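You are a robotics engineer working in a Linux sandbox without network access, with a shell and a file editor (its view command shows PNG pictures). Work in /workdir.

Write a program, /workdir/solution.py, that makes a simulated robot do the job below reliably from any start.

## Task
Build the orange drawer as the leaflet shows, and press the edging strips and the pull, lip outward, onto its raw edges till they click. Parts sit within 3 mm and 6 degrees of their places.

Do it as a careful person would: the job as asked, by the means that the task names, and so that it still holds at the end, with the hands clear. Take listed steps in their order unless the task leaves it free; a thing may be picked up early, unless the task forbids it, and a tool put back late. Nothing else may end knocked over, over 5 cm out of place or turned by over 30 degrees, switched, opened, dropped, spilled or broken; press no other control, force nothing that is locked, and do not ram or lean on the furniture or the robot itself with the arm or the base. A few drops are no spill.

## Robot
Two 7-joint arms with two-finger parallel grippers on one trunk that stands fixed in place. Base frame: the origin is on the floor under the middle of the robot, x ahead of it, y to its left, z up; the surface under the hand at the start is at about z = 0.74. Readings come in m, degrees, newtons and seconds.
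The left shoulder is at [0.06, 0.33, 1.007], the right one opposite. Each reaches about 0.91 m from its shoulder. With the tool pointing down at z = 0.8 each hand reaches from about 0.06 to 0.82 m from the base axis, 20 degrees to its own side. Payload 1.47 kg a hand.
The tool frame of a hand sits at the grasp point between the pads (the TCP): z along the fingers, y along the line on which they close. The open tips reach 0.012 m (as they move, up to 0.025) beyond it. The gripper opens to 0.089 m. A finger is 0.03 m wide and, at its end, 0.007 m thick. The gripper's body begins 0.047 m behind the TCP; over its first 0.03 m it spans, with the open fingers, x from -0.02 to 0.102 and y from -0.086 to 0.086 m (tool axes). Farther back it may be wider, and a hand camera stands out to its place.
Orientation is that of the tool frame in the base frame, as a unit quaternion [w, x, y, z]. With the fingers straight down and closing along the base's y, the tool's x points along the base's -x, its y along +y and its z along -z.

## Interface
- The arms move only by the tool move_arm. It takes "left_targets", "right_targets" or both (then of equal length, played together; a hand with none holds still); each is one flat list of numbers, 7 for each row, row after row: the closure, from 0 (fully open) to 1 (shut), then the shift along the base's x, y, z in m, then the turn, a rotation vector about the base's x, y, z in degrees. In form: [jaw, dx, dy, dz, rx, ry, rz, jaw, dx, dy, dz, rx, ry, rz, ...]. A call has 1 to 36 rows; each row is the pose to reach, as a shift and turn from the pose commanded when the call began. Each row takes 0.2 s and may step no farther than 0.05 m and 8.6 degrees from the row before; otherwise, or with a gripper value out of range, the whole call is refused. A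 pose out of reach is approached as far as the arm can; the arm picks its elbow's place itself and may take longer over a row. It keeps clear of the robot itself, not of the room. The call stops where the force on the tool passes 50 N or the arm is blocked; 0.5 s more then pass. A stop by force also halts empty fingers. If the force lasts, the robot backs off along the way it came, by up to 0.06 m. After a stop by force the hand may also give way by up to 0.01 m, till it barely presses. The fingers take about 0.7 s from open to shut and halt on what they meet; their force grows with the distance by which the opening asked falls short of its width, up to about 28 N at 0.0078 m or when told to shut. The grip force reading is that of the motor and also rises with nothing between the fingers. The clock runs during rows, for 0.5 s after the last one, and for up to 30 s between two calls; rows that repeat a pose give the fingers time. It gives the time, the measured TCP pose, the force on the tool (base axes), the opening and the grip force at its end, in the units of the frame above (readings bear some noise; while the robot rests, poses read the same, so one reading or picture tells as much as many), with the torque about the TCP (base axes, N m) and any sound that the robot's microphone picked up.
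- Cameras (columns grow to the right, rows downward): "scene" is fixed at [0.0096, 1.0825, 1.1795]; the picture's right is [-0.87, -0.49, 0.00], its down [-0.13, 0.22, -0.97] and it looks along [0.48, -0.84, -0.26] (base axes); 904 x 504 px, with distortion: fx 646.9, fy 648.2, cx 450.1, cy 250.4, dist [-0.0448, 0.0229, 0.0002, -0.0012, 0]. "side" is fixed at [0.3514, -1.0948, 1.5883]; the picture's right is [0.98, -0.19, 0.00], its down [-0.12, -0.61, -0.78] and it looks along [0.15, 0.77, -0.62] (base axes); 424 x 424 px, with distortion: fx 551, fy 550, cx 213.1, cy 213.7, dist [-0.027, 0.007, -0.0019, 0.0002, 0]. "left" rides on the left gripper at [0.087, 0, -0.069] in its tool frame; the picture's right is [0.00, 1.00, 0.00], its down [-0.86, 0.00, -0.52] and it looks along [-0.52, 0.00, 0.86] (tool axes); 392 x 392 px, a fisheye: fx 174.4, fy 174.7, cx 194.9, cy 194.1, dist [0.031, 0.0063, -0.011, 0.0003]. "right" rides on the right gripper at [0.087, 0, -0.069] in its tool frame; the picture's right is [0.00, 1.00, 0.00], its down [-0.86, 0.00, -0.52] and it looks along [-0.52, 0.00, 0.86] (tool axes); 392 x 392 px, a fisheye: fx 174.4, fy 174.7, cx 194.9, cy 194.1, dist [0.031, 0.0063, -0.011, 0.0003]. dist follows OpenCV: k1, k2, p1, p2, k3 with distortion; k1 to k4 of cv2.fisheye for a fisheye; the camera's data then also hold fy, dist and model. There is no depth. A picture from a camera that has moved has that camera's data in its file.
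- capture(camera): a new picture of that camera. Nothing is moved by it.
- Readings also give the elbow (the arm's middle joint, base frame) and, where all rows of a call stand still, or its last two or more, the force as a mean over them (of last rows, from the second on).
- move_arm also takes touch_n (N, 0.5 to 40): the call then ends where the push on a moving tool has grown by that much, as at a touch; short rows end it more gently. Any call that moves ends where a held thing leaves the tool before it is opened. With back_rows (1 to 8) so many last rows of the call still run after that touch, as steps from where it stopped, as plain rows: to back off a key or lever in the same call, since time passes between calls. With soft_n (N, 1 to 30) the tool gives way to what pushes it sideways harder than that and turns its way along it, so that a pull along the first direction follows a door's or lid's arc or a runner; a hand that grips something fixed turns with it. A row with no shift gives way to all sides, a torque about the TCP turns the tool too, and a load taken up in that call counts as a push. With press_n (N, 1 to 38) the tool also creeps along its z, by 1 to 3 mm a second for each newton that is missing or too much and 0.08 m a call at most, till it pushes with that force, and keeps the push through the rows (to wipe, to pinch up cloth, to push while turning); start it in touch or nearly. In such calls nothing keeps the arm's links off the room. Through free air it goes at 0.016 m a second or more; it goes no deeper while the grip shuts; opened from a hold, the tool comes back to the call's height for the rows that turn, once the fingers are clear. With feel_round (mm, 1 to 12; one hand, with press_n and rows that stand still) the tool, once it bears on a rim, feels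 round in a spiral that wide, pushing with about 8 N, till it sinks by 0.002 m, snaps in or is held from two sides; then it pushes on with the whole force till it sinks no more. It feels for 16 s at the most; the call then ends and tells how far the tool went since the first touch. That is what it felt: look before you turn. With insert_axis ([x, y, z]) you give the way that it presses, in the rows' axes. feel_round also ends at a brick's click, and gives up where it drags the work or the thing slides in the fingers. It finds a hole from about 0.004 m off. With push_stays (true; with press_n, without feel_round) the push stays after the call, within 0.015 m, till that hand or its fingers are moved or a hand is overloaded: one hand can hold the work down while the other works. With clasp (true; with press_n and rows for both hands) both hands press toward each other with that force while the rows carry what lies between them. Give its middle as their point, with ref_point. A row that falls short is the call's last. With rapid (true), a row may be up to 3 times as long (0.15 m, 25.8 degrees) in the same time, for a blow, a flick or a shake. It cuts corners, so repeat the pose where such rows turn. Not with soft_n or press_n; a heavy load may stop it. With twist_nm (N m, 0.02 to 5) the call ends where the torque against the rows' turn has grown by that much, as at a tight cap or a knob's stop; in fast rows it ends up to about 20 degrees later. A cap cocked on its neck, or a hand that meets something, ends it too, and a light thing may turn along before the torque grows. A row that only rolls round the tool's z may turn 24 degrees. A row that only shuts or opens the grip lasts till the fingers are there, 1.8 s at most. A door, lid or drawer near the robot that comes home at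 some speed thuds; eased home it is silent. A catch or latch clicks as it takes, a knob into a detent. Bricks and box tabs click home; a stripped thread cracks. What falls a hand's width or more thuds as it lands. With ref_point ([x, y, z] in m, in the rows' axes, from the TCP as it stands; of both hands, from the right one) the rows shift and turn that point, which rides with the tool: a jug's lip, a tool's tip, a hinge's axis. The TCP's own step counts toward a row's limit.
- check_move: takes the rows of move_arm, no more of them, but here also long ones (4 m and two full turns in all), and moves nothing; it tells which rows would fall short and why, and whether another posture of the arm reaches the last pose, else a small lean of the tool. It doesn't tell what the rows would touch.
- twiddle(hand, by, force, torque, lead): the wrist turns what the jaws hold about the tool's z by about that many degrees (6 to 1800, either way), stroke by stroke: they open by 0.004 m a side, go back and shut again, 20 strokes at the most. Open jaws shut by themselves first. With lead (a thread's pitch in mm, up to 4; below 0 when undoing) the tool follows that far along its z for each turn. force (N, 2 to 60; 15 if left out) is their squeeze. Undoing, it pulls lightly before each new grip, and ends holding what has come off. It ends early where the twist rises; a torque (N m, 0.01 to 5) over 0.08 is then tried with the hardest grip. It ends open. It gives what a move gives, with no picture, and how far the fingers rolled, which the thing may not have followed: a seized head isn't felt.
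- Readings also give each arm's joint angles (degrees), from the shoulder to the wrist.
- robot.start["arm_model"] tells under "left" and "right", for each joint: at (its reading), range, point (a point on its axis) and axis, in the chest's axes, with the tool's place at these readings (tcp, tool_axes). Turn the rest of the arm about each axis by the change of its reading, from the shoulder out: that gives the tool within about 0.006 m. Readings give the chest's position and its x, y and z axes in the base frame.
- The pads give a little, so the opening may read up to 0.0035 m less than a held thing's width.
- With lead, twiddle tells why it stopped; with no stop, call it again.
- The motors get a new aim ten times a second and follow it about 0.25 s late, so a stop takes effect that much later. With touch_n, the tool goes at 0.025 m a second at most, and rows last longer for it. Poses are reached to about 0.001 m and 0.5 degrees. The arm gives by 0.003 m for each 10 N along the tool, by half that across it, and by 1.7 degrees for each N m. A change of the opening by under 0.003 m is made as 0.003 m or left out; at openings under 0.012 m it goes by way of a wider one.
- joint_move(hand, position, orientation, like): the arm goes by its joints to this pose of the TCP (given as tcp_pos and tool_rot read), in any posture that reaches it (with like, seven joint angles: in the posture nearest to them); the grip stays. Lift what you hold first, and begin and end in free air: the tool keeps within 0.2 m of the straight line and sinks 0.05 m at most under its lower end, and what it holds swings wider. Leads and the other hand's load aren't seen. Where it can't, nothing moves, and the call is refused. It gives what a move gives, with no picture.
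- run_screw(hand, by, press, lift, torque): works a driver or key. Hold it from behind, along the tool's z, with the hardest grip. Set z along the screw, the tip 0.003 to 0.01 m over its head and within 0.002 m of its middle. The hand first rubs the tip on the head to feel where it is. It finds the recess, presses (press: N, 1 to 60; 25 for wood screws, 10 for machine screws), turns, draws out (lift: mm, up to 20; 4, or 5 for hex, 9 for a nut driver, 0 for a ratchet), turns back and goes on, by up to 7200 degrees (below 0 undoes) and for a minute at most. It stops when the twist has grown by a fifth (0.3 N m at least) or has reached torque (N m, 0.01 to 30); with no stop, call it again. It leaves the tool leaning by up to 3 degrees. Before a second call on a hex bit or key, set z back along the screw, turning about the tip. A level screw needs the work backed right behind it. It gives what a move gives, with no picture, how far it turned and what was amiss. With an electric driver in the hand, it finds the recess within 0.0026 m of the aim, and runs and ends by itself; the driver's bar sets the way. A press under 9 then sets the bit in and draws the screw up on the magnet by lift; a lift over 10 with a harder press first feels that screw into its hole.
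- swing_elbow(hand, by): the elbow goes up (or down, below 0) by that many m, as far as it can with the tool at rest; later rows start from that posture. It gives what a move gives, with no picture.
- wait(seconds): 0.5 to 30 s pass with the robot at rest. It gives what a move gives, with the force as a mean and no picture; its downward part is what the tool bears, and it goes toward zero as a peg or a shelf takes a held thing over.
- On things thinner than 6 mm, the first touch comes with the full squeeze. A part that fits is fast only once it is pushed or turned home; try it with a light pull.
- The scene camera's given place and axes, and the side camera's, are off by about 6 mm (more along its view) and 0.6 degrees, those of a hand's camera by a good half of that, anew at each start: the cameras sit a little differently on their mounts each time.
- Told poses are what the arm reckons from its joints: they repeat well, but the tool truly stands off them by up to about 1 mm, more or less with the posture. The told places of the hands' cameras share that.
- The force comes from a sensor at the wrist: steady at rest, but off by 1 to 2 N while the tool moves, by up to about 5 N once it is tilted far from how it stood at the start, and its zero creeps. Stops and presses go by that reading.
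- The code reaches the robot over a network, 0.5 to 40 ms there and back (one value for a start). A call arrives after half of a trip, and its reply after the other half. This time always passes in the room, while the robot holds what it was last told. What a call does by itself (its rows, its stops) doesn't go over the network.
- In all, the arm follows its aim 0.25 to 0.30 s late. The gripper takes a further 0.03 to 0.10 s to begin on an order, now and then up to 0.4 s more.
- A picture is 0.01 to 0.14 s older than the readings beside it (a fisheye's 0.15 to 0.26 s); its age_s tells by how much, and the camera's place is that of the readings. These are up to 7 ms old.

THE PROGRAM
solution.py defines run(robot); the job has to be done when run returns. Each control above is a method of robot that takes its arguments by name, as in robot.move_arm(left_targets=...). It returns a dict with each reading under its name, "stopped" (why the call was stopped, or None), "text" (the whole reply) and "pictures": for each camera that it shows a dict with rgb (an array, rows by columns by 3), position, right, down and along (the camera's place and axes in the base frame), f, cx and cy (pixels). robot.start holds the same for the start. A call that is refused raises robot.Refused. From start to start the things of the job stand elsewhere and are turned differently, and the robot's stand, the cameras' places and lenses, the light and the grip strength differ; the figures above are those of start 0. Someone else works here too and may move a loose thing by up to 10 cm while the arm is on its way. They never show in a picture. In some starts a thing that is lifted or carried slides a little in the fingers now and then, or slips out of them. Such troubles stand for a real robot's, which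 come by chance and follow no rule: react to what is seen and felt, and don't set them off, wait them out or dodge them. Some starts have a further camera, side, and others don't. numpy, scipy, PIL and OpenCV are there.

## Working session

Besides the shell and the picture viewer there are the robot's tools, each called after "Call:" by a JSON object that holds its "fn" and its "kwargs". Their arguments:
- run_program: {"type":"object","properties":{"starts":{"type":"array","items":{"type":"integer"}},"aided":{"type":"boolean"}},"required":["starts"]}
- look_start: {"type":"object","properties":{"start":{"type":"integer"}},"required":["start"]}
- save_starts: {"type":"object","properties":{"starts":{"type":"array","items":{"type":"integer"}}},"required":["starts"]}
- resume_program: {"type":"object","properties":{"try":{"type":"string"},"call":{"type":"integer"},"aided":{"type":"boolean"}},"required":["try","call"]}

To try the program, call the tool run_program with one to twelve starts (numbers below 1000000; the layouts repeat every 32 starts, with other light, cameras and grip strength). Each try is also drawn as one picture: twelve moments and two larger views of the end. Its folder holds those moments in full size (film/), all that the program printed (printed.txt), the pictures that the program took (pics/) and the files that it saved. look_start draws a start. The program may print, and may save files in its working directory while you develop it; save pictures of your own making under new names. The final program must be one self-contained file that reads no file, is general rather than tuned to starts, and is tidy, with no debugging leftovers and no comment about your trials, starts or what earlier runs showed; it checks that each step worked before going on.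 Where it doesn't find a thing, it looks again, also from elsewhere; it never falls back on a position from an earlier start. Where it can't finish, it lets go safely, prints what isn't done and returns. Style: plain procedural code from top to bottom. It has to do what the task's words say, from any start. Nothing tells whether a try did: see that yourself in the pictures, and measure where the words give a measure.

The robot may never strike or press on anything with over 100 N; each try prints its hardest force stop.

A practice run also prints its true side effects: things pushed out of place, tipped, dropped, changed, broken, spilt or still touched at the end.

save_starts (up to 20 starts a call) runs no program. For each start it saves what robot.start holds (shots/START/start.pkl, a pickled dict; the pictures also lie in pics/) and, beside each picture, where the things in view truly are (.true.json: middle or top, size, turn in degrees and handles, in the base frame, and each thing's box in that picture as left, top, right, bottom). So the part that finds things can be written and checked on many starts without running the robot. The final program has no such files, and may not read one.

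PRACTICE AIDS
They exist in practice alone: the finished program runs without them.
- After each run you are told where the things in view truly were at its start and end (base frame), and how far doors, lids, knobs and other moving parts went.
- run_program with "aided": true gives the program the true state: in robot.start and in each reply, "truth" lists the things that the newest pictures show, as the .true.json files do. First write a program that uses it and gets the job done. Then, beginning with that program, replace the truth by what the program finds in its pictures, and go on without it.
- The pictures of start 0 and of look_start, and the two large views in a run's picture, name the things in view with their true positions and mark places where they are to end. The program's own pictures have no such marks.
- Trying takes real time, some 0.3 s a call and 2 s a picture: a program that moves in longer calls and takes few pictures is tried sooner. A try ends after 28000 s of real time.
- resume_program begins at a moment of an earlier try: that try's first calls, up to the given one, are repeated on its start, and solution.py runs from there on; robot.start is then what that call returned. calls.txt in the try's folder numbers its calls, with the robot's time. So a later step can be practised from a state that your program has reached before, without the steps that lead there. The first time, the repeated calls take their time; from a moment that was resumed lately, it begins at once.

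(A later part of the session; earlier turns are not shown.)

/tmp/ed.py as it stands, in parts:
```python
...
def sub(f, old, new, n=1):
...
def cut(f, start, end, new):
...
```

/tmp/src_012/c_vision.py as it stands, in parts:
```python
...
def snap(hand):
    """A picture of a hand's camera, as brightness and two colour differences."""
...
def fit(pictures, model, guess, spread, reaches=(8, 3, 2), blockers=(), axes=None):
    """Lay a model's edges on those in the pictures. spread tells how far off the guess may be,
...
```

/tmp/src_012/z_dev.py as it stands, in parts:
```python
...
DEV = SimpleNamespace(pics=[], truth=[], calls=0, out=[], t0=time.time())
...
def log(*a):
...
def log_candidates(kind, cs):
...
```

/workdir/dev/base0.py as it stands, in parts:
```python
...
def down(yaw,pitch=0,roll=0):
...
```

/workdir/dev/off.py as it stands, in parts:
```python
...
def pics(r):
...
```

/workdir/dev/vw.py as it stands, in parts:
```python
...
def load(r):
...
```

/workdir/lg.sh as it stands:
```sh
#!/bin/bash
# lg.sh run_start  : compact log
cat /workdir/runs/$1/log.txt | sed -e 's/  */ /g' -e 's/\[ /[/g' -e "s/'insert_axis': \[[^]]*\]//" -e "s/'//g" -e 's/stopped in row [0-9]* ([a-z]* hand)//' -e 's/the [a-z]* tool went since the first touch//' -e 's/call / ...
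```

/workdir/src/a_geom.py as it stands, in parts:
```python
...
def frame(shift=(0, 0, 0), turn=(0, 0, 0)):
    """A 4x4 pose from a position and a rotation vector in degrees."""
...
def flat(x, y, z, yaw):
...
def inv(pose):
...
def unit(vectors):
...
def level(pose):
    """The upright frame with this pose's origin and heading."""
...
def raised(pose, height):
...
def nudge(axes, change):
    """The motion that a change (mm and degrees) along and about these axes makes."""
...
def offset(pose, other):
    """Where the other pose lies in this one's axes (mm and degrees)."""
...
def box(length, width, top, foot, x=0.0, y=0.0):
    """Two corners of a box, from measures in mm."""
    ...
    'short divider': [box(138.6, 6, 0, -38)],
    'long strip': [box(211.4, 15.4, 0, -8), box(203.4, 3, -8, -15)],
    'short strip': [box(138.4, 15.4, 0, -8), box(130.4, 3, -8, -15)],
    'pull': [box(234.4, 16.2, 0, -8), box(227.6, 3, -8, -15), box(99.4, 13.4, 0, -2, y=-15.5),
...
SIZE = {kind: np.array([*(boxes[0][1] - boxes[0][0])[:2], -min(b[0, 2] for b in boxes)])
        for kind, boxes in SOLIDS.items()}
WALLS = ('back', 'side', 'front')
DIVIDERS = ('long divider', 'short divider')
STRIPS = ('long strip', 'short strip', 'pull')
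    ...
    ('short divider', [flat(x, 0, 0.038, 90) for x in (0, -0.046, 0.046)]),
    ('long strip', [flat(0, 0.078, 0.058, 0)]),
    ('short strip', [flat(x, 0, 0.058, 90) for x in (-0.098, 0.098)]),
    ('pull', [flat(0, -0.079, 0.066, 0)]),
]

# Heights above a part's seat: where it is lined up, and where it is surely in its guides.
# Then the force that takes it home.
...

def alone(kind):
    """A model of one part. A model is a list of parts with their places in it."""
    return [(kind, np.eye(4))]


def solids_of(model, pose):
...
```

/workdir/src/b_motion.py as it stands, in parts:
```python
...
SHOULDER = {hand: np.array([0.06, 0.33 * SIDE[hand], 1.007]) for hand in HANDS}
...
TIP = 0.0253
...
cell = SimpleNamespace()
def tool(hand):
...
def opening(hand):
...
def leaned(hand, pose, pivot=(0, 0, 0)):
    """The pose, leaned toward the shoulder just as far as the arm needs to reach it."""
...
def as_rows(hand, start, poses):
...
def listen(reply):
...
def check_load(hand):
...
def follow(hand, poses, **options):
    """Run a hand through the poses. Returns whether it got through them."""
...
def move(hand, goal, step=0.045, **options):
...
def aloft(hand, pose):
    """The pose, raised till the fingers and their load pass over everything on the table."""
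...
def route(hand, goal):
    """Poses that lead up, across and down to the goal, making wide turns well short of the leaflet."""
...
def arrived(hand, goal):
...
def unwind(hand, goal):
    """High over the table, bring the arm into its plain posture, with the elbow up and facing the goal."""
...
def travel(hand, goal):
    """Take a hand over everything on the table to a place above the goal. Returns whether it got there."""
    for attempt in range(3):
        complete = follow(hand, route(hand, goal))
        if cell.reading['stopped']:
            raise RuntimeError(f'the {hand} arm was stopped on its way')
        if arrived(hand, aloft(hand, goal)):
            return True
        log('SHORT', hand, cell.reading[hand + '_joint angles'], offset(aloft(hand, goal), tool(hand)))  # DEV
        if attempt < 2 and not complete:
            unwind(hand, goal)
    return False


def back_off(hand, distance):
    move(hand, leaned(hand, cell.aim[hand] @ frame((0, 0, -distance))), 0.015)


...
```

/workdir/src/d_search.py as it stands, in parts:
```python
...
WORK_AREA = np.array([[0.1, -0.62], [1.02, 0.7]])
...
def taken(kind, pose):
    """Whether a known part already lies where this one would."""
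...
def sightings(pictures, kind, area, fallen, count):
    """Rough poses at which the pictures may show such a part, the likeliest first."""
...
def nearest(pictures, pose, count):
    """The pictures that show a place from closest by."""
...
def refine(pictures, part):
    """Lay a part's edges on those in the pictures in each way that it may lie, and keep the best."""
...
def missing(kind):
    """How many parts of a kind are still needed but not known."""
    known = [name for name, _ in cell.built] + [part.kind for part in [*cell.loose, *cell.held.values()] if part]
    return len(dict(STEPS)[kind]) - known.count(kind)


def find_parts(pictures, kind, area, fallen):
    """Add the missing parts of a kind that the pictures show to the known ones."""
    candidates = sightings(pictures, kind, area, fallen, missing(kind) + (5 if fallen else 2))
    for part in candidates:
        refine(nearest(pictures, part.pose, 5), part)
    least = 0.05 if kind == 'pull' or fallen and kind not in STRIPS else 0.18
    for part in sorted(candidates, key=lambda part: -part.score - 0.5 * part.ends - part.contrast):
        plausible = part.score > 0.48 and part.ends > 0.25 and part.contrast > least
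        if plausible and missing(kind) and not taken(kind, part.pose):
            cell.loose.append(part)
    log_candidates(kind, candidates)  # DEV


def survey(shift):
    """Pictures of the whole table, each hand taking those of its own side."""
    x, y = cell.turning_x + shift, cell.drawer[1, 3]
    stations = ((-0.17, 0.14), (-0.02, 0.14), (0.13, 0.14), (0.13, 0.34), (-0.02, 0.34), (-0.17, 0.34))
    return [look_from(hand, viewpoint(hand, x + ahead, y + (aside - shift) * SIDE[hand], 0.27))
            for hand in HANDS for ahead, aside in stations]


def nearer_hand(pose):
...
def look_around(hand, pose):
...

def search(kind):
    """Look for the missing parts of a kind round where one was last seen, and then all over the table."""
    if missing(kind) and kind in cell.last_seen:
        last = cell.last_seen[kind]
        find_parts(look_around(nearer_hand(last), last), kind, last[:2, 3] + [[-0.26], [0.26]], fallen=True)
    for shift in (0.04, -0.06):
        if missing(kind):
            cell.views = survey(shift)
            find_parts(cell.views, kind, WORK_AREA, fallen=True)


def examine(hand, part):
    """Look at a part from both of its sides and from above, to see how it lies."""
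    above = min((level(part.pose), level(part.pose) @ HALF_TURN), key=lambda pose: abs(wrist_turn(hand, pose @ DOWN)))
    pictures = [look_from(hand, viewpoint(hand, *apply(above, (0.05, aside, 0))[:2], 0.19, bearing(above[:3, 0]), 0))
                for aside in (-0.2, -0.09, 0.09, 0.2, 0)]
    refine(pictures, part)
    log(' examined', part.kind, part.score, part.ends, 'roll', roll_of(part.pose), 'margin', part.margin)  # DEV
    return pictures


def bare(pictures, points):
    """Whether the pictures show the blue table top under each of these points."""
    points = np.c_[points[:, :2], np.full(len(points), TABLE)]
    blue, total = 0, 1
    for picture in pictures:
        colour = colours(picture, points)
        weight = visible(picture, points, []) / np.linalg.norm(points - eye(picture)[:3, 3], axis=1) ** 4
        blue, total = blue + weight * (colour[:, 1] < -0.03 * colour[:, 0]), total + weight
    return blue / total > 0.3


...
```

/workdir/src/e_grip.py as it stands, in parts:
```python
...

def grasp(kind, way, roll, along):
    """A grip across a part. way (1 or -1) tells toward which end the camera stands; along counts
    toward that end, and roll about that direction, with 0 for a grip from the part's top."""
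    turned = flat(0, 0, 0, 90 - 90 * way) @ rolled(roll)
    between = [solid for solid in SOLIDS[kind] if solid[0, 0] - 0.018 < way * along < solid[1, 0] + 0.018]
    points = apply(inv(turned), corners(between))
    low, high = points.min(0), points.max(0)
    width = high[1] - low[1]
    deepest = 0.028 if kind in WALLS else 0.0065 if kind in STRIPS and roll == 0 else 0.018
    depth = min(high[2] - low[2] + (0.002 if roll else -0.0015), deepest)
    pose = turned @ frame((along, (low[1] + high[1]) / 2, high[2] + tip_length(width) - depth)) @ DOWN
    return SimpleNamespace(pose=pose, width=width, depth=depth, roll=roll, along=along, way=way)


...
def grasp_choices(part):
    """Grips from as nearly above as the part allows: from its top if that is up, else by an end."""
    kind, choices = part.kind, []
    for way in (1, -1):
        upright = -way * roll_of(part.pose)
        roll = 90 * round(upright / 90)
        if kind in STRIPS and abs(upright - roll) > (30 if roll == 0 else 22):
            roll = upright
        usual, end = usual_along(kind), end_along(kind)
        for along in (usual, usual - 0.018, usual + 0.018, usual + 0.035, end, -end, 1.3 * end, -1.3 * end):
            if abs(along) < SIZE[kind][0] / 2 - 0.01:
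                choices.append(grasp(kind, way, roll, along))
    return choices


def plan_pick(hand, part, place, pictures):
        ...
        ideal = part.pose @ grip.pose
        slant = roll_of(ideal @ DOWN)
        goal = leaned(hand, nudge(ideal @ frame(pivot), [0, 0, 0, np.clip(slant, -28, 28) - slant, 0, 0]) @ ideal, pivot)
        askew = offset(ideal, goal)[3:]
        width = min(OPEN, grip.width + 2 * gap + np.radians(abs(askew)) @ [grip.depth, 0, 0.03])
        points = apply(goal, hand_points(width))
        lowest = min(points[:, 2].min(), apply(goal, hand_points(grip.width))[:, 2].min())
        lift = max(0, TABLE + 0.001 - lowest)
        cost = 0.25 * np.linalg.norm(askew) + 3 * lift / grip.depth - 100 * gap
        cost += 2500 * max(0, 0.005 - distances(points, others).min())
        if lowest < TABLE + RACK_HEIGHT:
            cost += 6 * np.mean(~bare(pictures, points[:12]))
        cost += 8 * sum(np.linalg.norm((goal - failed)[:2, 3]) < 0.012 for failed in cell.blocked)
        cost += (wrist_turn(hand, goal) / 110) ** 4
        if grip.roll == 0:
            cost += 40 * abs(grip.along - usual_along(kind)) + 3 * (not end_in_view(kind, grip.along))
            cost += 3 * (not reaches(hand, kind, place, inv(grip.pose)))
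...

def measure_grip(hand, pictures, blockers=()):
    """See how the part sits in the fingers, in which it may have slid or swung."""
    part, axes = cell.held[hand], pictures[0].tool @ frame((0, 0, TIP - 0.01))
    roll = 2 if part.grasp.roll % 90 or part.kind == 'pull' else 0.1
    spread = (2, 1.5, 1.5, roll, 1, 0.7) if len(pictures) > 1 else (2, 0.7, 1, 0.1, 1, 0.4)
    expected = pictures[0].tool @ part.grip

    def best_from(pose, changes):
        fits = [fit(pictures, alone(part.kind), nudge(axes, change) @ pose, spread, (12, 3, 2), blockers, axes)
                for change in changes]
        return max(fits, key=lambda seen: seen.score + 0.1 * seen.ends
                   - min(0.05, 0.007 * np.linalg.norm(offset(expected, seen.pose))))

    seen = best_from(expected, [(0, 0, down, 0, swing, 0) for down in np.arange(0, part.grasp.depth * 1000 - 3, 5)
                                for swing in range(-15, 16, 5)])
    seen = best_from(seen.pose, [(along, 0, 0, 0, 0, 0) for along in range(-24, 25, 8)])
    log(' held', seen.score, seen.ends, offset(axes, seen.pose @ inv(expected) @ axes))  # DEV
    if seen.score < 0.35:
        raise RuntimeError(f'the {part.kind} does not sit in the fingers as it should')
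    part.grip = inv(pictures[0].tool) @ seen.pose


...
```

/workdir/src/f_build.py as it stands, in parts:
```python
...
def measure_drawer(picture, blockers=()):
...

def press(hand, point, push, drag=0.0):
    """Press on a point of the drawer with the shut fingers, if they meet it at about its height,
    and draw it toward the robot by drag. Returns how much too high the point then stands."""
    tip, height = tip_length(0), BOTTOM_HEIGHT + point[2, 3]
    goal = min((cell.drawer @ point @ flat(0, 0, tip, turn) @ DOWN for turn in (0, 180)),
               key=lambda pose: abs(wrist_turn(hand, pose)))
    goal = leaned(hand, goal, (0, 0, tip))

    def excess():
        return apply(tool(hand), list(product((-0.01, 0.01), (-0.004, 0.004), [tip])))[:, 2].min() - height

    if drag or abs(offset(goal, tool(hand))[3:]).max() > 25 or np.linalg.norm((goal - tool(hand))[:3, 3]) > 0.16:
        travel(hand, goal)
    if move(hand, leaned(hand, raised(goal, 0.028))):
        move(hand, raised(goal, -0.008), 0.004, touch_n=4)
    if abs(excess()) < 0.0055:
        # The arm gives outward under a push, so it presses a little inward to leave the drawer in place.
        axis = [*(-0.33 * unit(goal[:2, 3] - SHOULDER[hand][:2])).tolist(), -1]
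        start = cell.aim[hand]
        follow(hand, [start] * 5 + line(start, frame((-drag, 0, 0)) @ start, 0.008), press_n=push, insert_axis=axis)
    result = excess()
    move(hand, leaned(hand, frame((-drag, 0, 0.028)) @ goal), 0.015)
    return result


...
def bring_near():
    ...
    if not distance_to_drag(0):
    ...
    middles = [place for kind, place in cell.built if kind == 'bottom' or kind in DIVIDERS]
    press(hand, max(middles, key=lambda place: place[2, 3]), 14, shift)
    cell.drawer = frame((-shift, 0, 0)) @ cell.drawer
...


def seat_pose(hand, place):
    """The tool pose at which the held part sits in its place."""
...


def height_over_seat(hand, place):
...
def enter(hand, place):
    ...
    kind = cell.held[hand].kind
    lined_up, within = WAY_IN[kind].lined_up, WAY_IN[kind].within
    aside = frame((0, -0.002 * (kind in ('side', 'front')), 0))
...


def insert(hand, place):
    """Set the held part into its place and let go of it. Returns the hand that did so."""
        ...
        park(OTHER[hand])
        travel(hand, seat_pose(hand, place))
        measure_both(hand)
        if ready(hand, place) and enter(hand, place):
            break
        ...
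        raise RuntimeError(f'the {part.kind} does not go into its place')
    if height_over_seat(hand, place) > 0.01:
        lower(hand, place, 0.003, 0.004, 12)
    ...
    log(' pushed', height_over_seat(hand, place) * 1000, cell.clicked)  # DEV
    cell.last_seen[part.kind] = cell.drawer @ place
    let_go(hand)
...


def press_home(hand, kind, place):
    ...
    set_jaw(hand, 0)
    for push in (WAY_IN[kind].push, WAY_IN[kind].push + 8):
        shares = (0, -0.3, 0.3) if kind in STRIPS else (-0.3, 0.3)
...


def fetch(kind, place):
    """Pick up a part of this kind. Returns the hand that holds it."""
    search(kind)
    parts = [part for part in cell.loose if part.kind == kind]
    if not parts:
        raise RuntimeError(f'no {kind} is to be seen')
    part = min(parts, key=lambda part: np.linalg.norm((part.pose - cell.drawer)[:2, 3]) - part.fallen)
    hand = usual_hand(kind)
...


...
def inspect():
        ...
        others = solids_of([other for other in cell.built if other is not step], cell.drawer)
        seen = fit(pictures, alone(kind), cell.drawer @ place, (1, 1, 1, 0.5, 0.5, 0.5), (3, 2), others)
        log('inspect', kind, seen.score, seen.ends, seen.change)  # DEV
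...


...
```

```bash
cd /workdir && for s in 42 26; do ./lg.sh 013_start$s | grep -A5 DRAG | grep -v pick | cut -c1-130; done; grep -h DRAG runs/013*/log.txt | cut -d' ' -f4- | tr '\n' ';'; echo; for s in 47 3 24; do ./lg.sh 013_start$s | grep inspect | sed -E 's/.*inspect //; s/([0-9]\.[0-9])[0-9]/\1/g' | awk -F'[' '{split($2,a," "); printf "%s(%s %s %s) ",$1,a[1],a[2],a[3]}'; echo; done; cd dev; cat > j1.py <<'EOF'
import pickle,glob,sys,numpy as np
from off import *
J={'left':[],'right':[]}
for f in glob.glob(f'../runs/{sys.argv[1]}_*/pics.pkl'):
    for d in pickle.load(open(f,'rb'))[27:]: J[d['hand']].append(d['joints'])
for h in J: print(h,np.percentile(J[h],[0,2,10,50,90,98,100],axis=0).round().T[:3])
EOF
python3 j1.py 013
```

```text
[58 p26] DRAG 175.0 left edge 439.14
[63 p26] left {touch_n: 4} [704.6 102. 779.9] [-0.3, -0.1, 0.4] [0.02, -0.02, 0.0] 0.0 : TOUCH
[64 p26] left {press_n: 14, } [531.9 101.5 780.1] [5.7, -0.5, 9.8] [0.11, -0.13, -0.03] 0.0 
[72 p29] drawer [551.84 166.72 753.65 -0.04 0.12 -96.33] [0.14 0.24 0.24 0.24 0.17 0.15 0.14 0.22 0.3 0.25 0.8 0.8 ]
[72 p29] TROUBLE the drawer did not come along
[79 p32] drawer [551.4 167.24 755.66 -0.12 -0.1 -96.24] [0.26 0.26 0.78 0.78 0.78 0.24 0.24 0.27 0.21 0.17 0.78 0.78]
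[79 p32] DRAG 20.0 left edge 439.14
[83 p32] left {touch_n: 4} [551.4 166.4 780.4] [-0.4, -0.2, 0.0] [0.04, -0.03, 0.0] 0.0 : TOUCH
[84 p32] left {press_n: 14, } [535.9 167.1 780.1] [5.9, -0.1, 10.2] [-0.04, -0.15, 0.01] 0.0 
[91 p35] drawer [528.5 168.49 755.66 -0.13 -0.19 -96.23] [0.26 0.26 0.81 0.81 0.81 0.24 0.2 0.24 0.3 0.18 0.81 0.81]
[94 p36] left {touch_n: 8} [674.2 414.1 833. ] [0.0, -0.2, 0.1] [0.02, 0.01, 0.02] 31.6 
[81 p33] DRAG 210.0 left edge 382.66
[86 p33] left {touch_n: 4} [687.7 108.9 780.5] [0.4, 0.5, 0.5] [-0.02, 0.08, 0.02] 0.0 : TOUCH
[87 p33] left {press_n: 14, } [479.6 107.8 780.3] [5.6, -1.0, 9.5] [0.04, -0.03, -0.02] 0.0 
[95 p36] drawer [480.35 108.83 756.14 -0.01 -0.07 76.81] [0.2 0.2 0.78 0.78 0.78 0.25 0.24 0.78 0.78 0.78 0.16 0.22]
[99 p37] left {touch_n: 8} [625.1 414.7 833.5] [0.4, 0.1, 0.3] [-0.03, 0.04, 0.0] 32.0 
80.0 right edge 387.61;55.0 right edge 435.32;210.0 left edge 382.66;85.0 right edge 435.6;140.0 left edge 436.98;115.0 right edge 380.75;175.0 left edge 439.14;20.0 left edge 439.14;100.0 right edge 434.11;20.0 left edge 282.71;40.0 right edge 436.59;
back 0.6 0.4 (1.0 -2.1 3.7) side 0.7 0.4 (-0.4 0.2 0.5) side 0.6 0.7 (-1.0 1.0 -0.1) front 0.7 0.7 (0.6 0.2 1.5) long divider 0.5 0.0 (-0.0 -0.3 0.7) long divider 0.6 0.0 (-0.0 0.1 0.5) short divider 0.7 0.5 (-0.8 0.1 -0.6) short divider 0.7 0.5 (-0.3 0.5 -0.6) short divider 0.6 0.5 (-0.0 -0.3 -0.8) long strip 0.6 0.6 (0.0 -0.8 1.5) short strip 0.7 0.5 (0.1 -0.1 0.7) short strip 0.7 0.6 (0.5 -0.1 1.6) pull 0.7 0.6 (1.1 -0.3 0.6) 
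back 0.5 0.5 (0.2 0.0 1.4) side 0.6 0.6 (0.4 -0.4 2.1) side 0.6 0.5 (0.0 0.1 1.3) front 0.7 0.7 (0.4 -0.3 -0.9) long divider 0.7 0.0 (-0.1 0. -0.0) long divider 0.7 0.0 (-0.2 -0.3 -1.0) short divider 0.7 0.7 (-0.0 0.3 0.1) short divider 0.7 0.5 (0.4 0.4 0.3) short divider 0.7 0.6 (-0.2 0.1 -0.1) long strip 0.7 0.6 (0.4 -0.3 2.3) short strip 0.8 0.6 (0.8 -0.3 1.1) short strip 0.8 0.6 (0.9 -0.2 0.5) pull 0.7 0.7 (-0. -0.5 -0.0) 
back 0.5 0.4 (-0.0 0.2 1.) side 0.5 0.1 (-0.1 -0.3 1.1) side 0.6 0.5 (-0.8 0.3 1.3) front 0.7 0.7 (0.5 0.6 1.4) long divider 0.6 0.0 (0.1 0.2 -0.6) long divider 0.6 0.0 (-0.0 -0.1 -0.0) short divider 0.7 0.7 (-0.0 0.4 0.2) short divider 0.7 0.4 (-0.1 0.3 0.4) short divider 0.7 0.5 (0.1 0.6 0.1) long strip 0.7 0.6 (0.4 0.3 -0.3) short strip 0.7 0.7 (-0.2 -0.3 0.8) short strip 0.7 0.5 (-0.6 -0.4 0.2) pull 0.6 0.4 (0.1 0.0 0.5) 
left [[-109.  -37.   -3.   41.  136.  169.  175.]
 [ -81.  -65.  -51.   17.   53.   62.   73.]
 [-141. -124. -105.  -24.   24.   68.  124.]]
right [[-153. -135. -102.   -5.   36.   87.  175.]
 [ -82.  -69.  -47.   28.   59.   68.  108.]
 [-150.  -70.    1.   42.  121.  145.  154.]]
```

```bash
cd /workdir/dev && python3 - <<'EOF'
from ed import *
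sub('a_geom.py', "box(211.4, 15.4, 0, -8)", "box(210.6, 15.4, 0, -8)")
sub('a_geom.py', "box(138.4, 15.4, 0, -8)", "box(137.2, 15.4, 0, -8)")
sub('a_geom.py', "flat(0, 0.078, 0.058, 0)", "flat(0, 0.078, 0.059, 0)")
sub('a_geom.py', "flat(x, 0, 0.058, 90)", "flat(x, 0, 0.059, 90)")
sub('a_geom.py', "flat(0, -0.079, 0.066, 0)", "flat(0, -0.079, 0.067, 0)")
cut('a_geom.py', "# Heights above a part's seat", "\n\ndef alone", """# The way down to each kind of seat: heights above it, and shifts toward the back that pass the other walls.
WAY_IN = {kind: np.array(way) / 1000 for kinds, way in (
    (['back'], [(25, 0), (18, 0), (14, 0), (0, 0)]),
    (['side', 'front'], [(57, -2.5), (18, -2.5), (14, 0), (0, 0)]),
    (['long divider'], [(66, 0), (60, 0), (54, 0), (40, 0), (1, 0)]),
    (['short divider'], [(68, 1.5), (64, 1.5), (54, 1.5), (54, -1.2), (45, -1.2), (42, 0), (22, 0), (1, 0)]),
    (STRIPS, [(26, 0), (19, 0), (13, 0), (3, 0)])) for kind in kinds}
""")
cut('b_motion.py', "    for attempt in range(3):\n        complete", "\n\ndef back_off", """    for attempt in range(3):
        complete = follow(hand, route(hand, goal))
        if cell.reading['stopped']:
            raise RuntimeError(f'the {hand} arm was stopped on its way')
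        cramped = attempt == 0 and abs(cell.reading[hand + '_joint angles'][0]) > 155
        if arrived(hand, aloft(hand, goal)) and not cramped:
            return True
        log('SHORT', hand, cell.reading[hand + '_joint angles'], offset(aloft(hand, goal), tool(hand)))  # DEV
        if cramped or attempt < 2 and not complete:
            unwind(hand, goal)
    return False
""")
sub('e_grip.py', "def grasp(kind, way, roll, along):", "def grasp(kind, way, roll, along, deepest=0.028):")
sub('e_grip.py', """    deepest = 0.028 if kind in WALLS else 0.0065 if kind in STRIPS and roll == 0 else 0.018
    depth = min(high[2] - low[2] + (0.002 if roll else -0.0015), deepest)
""", """    depth = min(high[2] - low[2] + 0.002, deepest,
                deepest if kind in WALLS else 0.0065 if kind in STRIPS and roll == 0 else 0.018)
""")
sub('e_grip.py', "                choices.append(grasp(kind, way, roll, along))", "                choices += [grasp(kind, way, roll, along, deepest) for deepest in (0.028, 0.011)]")
sub('e_grip.py', "3 * lift / grip.depth - 100 * gap", "3 * lift / grip.depth - 100 * (gap + grip.depth)")
cut('e_grip.py', "def measure_grip(", "    log(' held'", '''def measure_grip(hand, pictures, blockers=(), afresh=True):
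    """See how the part sits in the fingers, in which it may have slid or swung.
    Unless measured afresh, it is taken to have kept its place lengthwise."""
    part, axes = cell.held[hand], pictures[0].tool @ frame((0, 0, TIP - 0.01))
    loose = 0.4 if part.kind in STRIPS else 1
    spread = np.array([1.5 if afresh else 0.3, 0.7, loose, 0.1, 0.7 * loose, 0.4])
    if len(pictures) > 1:
        spread = np.array([2, 1.5, 1.5, 2 if part.grasp.roll % 90 or part.kind == 'pull' else 0.1, 1, 0.7])

    def best_from(pose, changes, spread, ends_weight, doubt):
        fits = [fit(pictures, alone(part.kind), nudge(axes, change) @ pose, spread, (12, 3, 2), blockers, axes)
                for change in changes]
        return max(fits, key=lambda seen: seen.score + ends_weight * seen.ends
                   - doubt * min(1, np.linalg.norm(offset(pose, seen.pose)) / 6))

    expected = pictures[0].tool @ part.grip
    slips = product([0], [0], np.arange(0, part.grasp.depth * 1000 - 3, 4), [0], range(-16, 17, 4), [0])
    seen = best_from(expected, slips, spread, 0.05, 0.06 / loose)
    if afresh:
        shifts = [(along, 0, 0, 0, 0, 0) for along in range(-18, 19, 6)]
        seen = best_from(seen.pose, shifts, spread * [1, 1, 0.2, 1, 0.2, 1], 1, 0.3)
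''')
sub('e_grip.py', "WAY_IN[kind].lined_up", "WAY_IN[kind][0, 0]")
sub('e_grip.py', "if seen.score < 0.35:", "if seen.score < 0.4:")
cut('f_build.py', "    if drag or abs(offset(goal", "    if abs(excess())", """    over = leaned(hand, raised(goal, 0.028))
    away = abs(offset(over, tool(hand)))
    if drag or away[:3].max() > 160 or away[3:].max() > 25 or not move(hand, over):
        travel(hand, goal)
        move(hand, over, 0.02, touch_n=6)
    move(hand, raised(goal, -0.008), 0.004, touch_n=4)
""")
sub('f_build.py', "frame((-drag, 0, 0.028)) @ goal", "frame((-drag, 0, 0.028 + max(0, result))) @ goal")
sub('f_build.py', "place[2, 3]), 14, shift)", "place[2, 3]), 25, shift)")
cut('f_build.py', "def seat_pose(", "def insert(", '''def seat_pose(hand, place, height=0.0, aside=0.0):
    """The tool pose at which the held part sits in its place, or so far above it and toward the back."""
    return cell.drawer @ frame((0, aside, height)) @ place @ inv(cell.held[hand].grip)


def measure_both(hand, afresh):
    """See the held part and the drawer in one picture, so that the camera's errors cancel."""
    picture, part = snap(hand), cell.held[hand]
    measure_grip(hand, [picture], solids_of(cell.built, cell.drawer), afresh)
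    measure_drawer(picture, solids_of(alone(part.kind), picture.tool @ part.grip))


def wiggle(hand, radius, twist, depth):
    """Lean the held part lightly on what it bears on, and rub it to and fro in all directions."""
    start = cell.aim[hand]
    middle = frame(depth * pressing_way(hand)) @ start
    poses = [middle]
    for row in range(1, 35):
        out, way = radius * np.sin(row * np.pi / 4), row * np.pi / 32
        poses.append(nudge(middle, [out * np.cos(way), out * np.sin(way), 0, 0, 0, twist * np.sin(row / 2.7)]) @ middle)
    follow(hand, poses + [middle])


def work_down(hand, goal):
    """Lower the held part to a tool pose, wiggling it into its guides where it bears. Returns whether it got there."""
    for vigour in (None, (1.8, 0.3, 0.0015), (2.2, 1, 0.002), (3, 1.6, 0.003)):
        if vigour:
            wiggle(hand, *vigour)
        drift = np.clip((tool(hand) - cell.aim[hand])[:2, 3], -0.001, 0.001) * (not vigour)
        move(hand, frame((*-drift, 0)) @ goal, 0.0017, touch_n=2.5)
        log(' stage', (goal - seat_pose(hand, cell.to_do[0][1]))[2, 3] * 1000, bool(vigour), offset(level(goal), level(tool(hand)))[[0, 1, 2, 5]])  # DEV
        if cell.clicked or (tool(hand) - goal)[2, 3] < 0.003:
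            return True
    return False


def enter(hand, place):
    """Line the held part up over its place and take it down its way. Returns whether it is in."""
    first, lined_up, *stages = WAY_IN[cell.held[hand].kind]
    if not all(move(hand, seat_pose(hand, place, *stage), 0.01, touch_n=4) for stage in (first, lined_up)):
        return False
    measure_both(hand, afresh=False)
    return all(work_down(hand, seat_pose(hand, place, *stage)) for stage in stages)


''')
sub('f_build.py', """        travel(hand, seat_pose(hand, place))
        measure_both(hand)
""", """        # A little way along from its place, the part's end shows against the plain table.
        travel(hand, seat_pose(hand, place) @ frame((0.028, 0, 0)))
        measure_both(hand, afresh=True)
""")
cut('f_build.py', "    if height_over_seat(hand, place) > 0.01:", "    cell.last_seen", """    move(hand, raised(cell.aim[hand], -0.008), 0.002, touch_n=6)
    log(' pushed', (tool(hand) - seat_pose(hand, place))[2, 3] * 1000, cell.clicked)  # DEV
""")
cut('f_build.py', "        # The arm gives outward", "        start = cell.aim", "")
sub('f_build.py', "press_n=push, insert_axis=axis)", "\n               press_n=push, insert_axis=pressing_way(hand).tolist())")
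sub('f_build.py', "0.008), \n", "0.008),\n")
sub('f_build.py', "def press(hand, point", '''def pressing_way(hand):
    """The arm gives outward under a push, so it has to press a little inward to push straight down."""
    return np.r_[-0.33 * unit(tool(hand)[:2, 3] - SHOULDER[hand][:2]), -1]


def press(hand, point''')
cut('f_build.py', "    for push in (WAY_IN", "\n\ndef fetch", """    for push in (10, 18) if kind in DIVIDERS else (28, 36):
        heights = []
        for share in (0, -0.3, 0.3) if kind in STRIPS else (-0.3, 0.3):
            heights.append(press(hand, place @ frame((share * SIZE[kind][0], 0, 0)), push))
            if abs(heights[-1]) > 0.007:
                raise RuntimeError(f'the {kind} is not in its place')
        log('PRESSED', kind, np.array(heights) * 1000, cell.clicked)  # DEV
        seated = all(-0.0035 < height < 0.0022 for height in heights[-2:])
        if seated and (cell.clicked or kind not in STRIPS):
            return
    raise RuntimeError(f'the {kind} has not clicked' if seated else f'the {kind} does not sit in its place')
""")
sub('f_build.py', "(1, 1, 1, 0.5, 0.5, 0.5), (3, 2)", "(1, 1, 0.2, 0.2, 0.2, 0.5), (3, 2)")
EOF
cd ..; ./mk.sh; python3 dev/names.py | tail -2 | head -1; cd dev;  OMP_NUM_THREADS=1 python3 h5.py strip pull divider
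```

```text
undefined set() unused {'_', 'find_edges', 'log_truth'}
long divider 26 median [ 0.79  0.63 -0.07  0.32 -0.04 -0.21 -0.08] mad [0.79 0.43 0.75 0.23 0.18] diff [0.47 0.04 0.49 0.27 0.05]
     ('24', 51) [ 0.76  0.6  -1.79  1.49 -0.92] [ 0.79  0.72 -0.71  0.28 -0.34]
     ('43', 61) [ 0.77  0.6   1.03 -0.23  0.55] [ 0.81  0.64 -0.19  1.01 -0.16]
     ('60', 49) [ 0.83  0.47 -0.04  1.05 -1.02] [ 0.8   0.63  1.   -0.02 -0.4 ]
short divider 36 median [ 0.79  0.81 -0.32  0.27 -0.37 -0.12 -0.04] mad [0.68 0.31 0.77 0.28 0.13] diff [0.14 0.07 0.77 0.2  0.08]
     ('47', 72) [ 0.76  0.84  1.01  4.38 -0.28] [ 0.74  0.85  1.47  0.52 -0.77]
long strip 11 median [ 0.75  0.78 -0.05  0.2  -0.32  0.13 -0.02] mad [0.61 0.21 0.25 0.07 0.15] diff [0.32 0.1  0.18 0.11 0.08]
     ('0', 147) [ 0.79  0.78 -3.33  0.39 -0.29] [ 0.72  0.78 -3.31  0.38 -0.32]
     ('6', 110) [ 0.85  0.86 -1.3  -0.27 -0.16] [ 0.86  0.87 -0.2  -0.55 -0.26]
short strip 20 median [ 0.74  0.79 -0.66  0.37 -0.16  0.08 -0.05] mad [0.61 0.23 0.29 0.23 0.1 ] diff [0.39 0.34 0.18 0.08 0.36]
     ('24', 190) [ 0.69  0.69 -1.98 -0.13  0.16] [ 0.66  0.64 -0.41 -0.02  0.28]
pull 12 median [ 0.69  0.8  -0.27 -0.07 -0.15 -0.14 -0.03] mad [0.79 0.32 0.4  0.24 0.34] diff [0.19 0.34 0.26 0.19 0.3 ]
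```

```bash
cd /workdir/dev && python3 - <<'EOF'
from ed import *
sub('a_geom.py', "(40, 0), (1, 0)]", "(40, 0), (6, 0)]")
sub('a_geom.py', "(22, 0), (1, 0)]", "(22, 0), (6, 0)]")
sub('f_build.py', "raised(cell.aim[hand], -0.008), 0.002, touch_n=6", "raised(cell.aim[hand], -0.012), 0.002, touch_n=6")
cut('d_search.py', "def find_parts(", "\n\ndef survey", '''def find_parts(pictures, kind):
    """Add the parts of a kind that the pictures show standing about to the known ones."""
    candidates = sightings(pictures, kind, WORK_AREA, False, missing(kind) + 2)
    for part in candidates:
        refine(nearest(pictures, part.pose, 5), part)
    for part in sorted(candidates, key=lambda part: -part.score - 0.5 * part.ends - part.contrast):
        plausible = part.score > 0.48 and part.ends > 0.25 and part.contrast > (0.05 if kind == 'pull' else 0.18)
        if plausible and missing(kind) and not taken(kind, part.pose):
            cell.loose.append(part)
    log_candidates(kind, candidates)  # DEV
''')
cut('d_search.py', "def search(", "def examine", "")
sub('d_search.py', "def bare(", '''def find_stray(pictures, kind, area):
    """Look closely at what may be such a part lying anyhow, and add the first that is one to the known ones."""
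    candidates = sightings(pictures, kind, area, True, 6)
    candidates += [SimpleNamespace(kind=kind, pose=cell.drawer @ place, contrast=0.3, fallen=True)
                   for name, place in cell.to_do[:1] if name == kind]
    for part in candidates:
        refine(nearest(pictures, part.pose, 5), part)
    log_candidates(kind, candidates)  # DEV
    for part in sorted(candidates, key=lambda part: -part.score - 0.3 * part.ends - 0.5 * part.contrast)[:3]:
        if part.score > 0.42:
            examine(nearer_hand(part.pose), part)
            if part.score > 0.6 and not taken(kind, part.pose):
                cell.loose.append(part)
                return True
    return False


def search(kind):
    """Look for a part round where one was last seen, and then all over the table."""
    last = cell.last_seen.get(kind)
    if last is not None and find_stray(look_around(nearer_hand(last), last), kind, last[:2, 3] + [[-0.26], [0.26]]):
        return
    for shift in (0.04, -0.06):
        cell.views = survey(shift)
        if find_stray(cell.views, kind, WORK_AREA):
            return
    raise RuntimeError(f'no {kind} is to be seen')


def bare(''')
cut('f_build.py', "    search(kind)\n", "    part = min(parts", """    if missing(kind):
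        search(kind)
    parts = [part for part in cell.loose if part.kind == kind]
""")
EOF
cd ..; cat > dev/drops.py <<'EOF'
# practice: let go of parts on purpose while carrying them, and skip steps that fail
DROP = SimpleNamespace(rng=None, armed=False, share=0.4, done=set())
_pick, _persist = pick, persist
def pick(hand, part, place):
    _pick(hand, part, place)
    if DROP.rng is None: DROP.rng = np.random.default_rng(int(abs(cell.mount['left'][0, 3]) * 1e9))
    DROP.armed = len(cell.to_do) not in DROP.done and DROP.rng.random() < DROP.share
    DROP.done.add(len(cell.to_do))
_route = route
def route(hand, goal):
    poses = _route(hand, goal)
    if DROP.armed and cell.held[hand]:
        DROP.armed = False
        k = int(DROP.rng.integers(0, max(1, min(len(poses), 17))))
        rows = as_rows(hand, cell.aim[hand], poses[:k])
        cell.jaw[hand] = opening(hand) + 0.006
        rows += as_rows(hand, cell.aim[hand], (poses + poses[-1:] * 3)[k:k + 3])
        cell.reading = listen(cell.robot.move_arm(**{hand + '_targets': rows}))
        cell.aim[hand] = (poses + poses[-1:] * 3)[k + 2]
        log('DROP', cell.held[hand].kind, k, len(poses))
        cell.reading['stopped'] = 'left the tool'
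        check_load(hand)
    return poses
def persist(step, tries):
    if step is not add_part: return _persist(step, tries)
    if not _persist(step, 4): log('SKIP', cell.to_do.pop(0)[0]); cell.clicked = False; DROP.skipped = getattr(DROP, 'skipped', 0) + 1
    return getattr(DROP, 'skipped', 0) < 2
EOF
sed -i 's/    return len(dict(STEPS)\[kind\]) - known.count(kind)/    return [name for name, _ in cell.to_do].count(kind) - [part.kind for part in cell.loose].count(kind)/; /^    known = \[name for name/d' src/d_search.py; grep -A3 "def missing" src/d_search.py; ./mk.sh dev/drops.py; python3 dev/names.py | tail -2 | head -1
```

```text
def missing(kind):
    """How many parts of a kind are still needed but not known."""
    return [name for name, _ in cell.to_do].count(kind) - [part.kind for part in cell.loose].count(kind)

undefined set() unused {'find_edges', '_', 'log_truth'}
```

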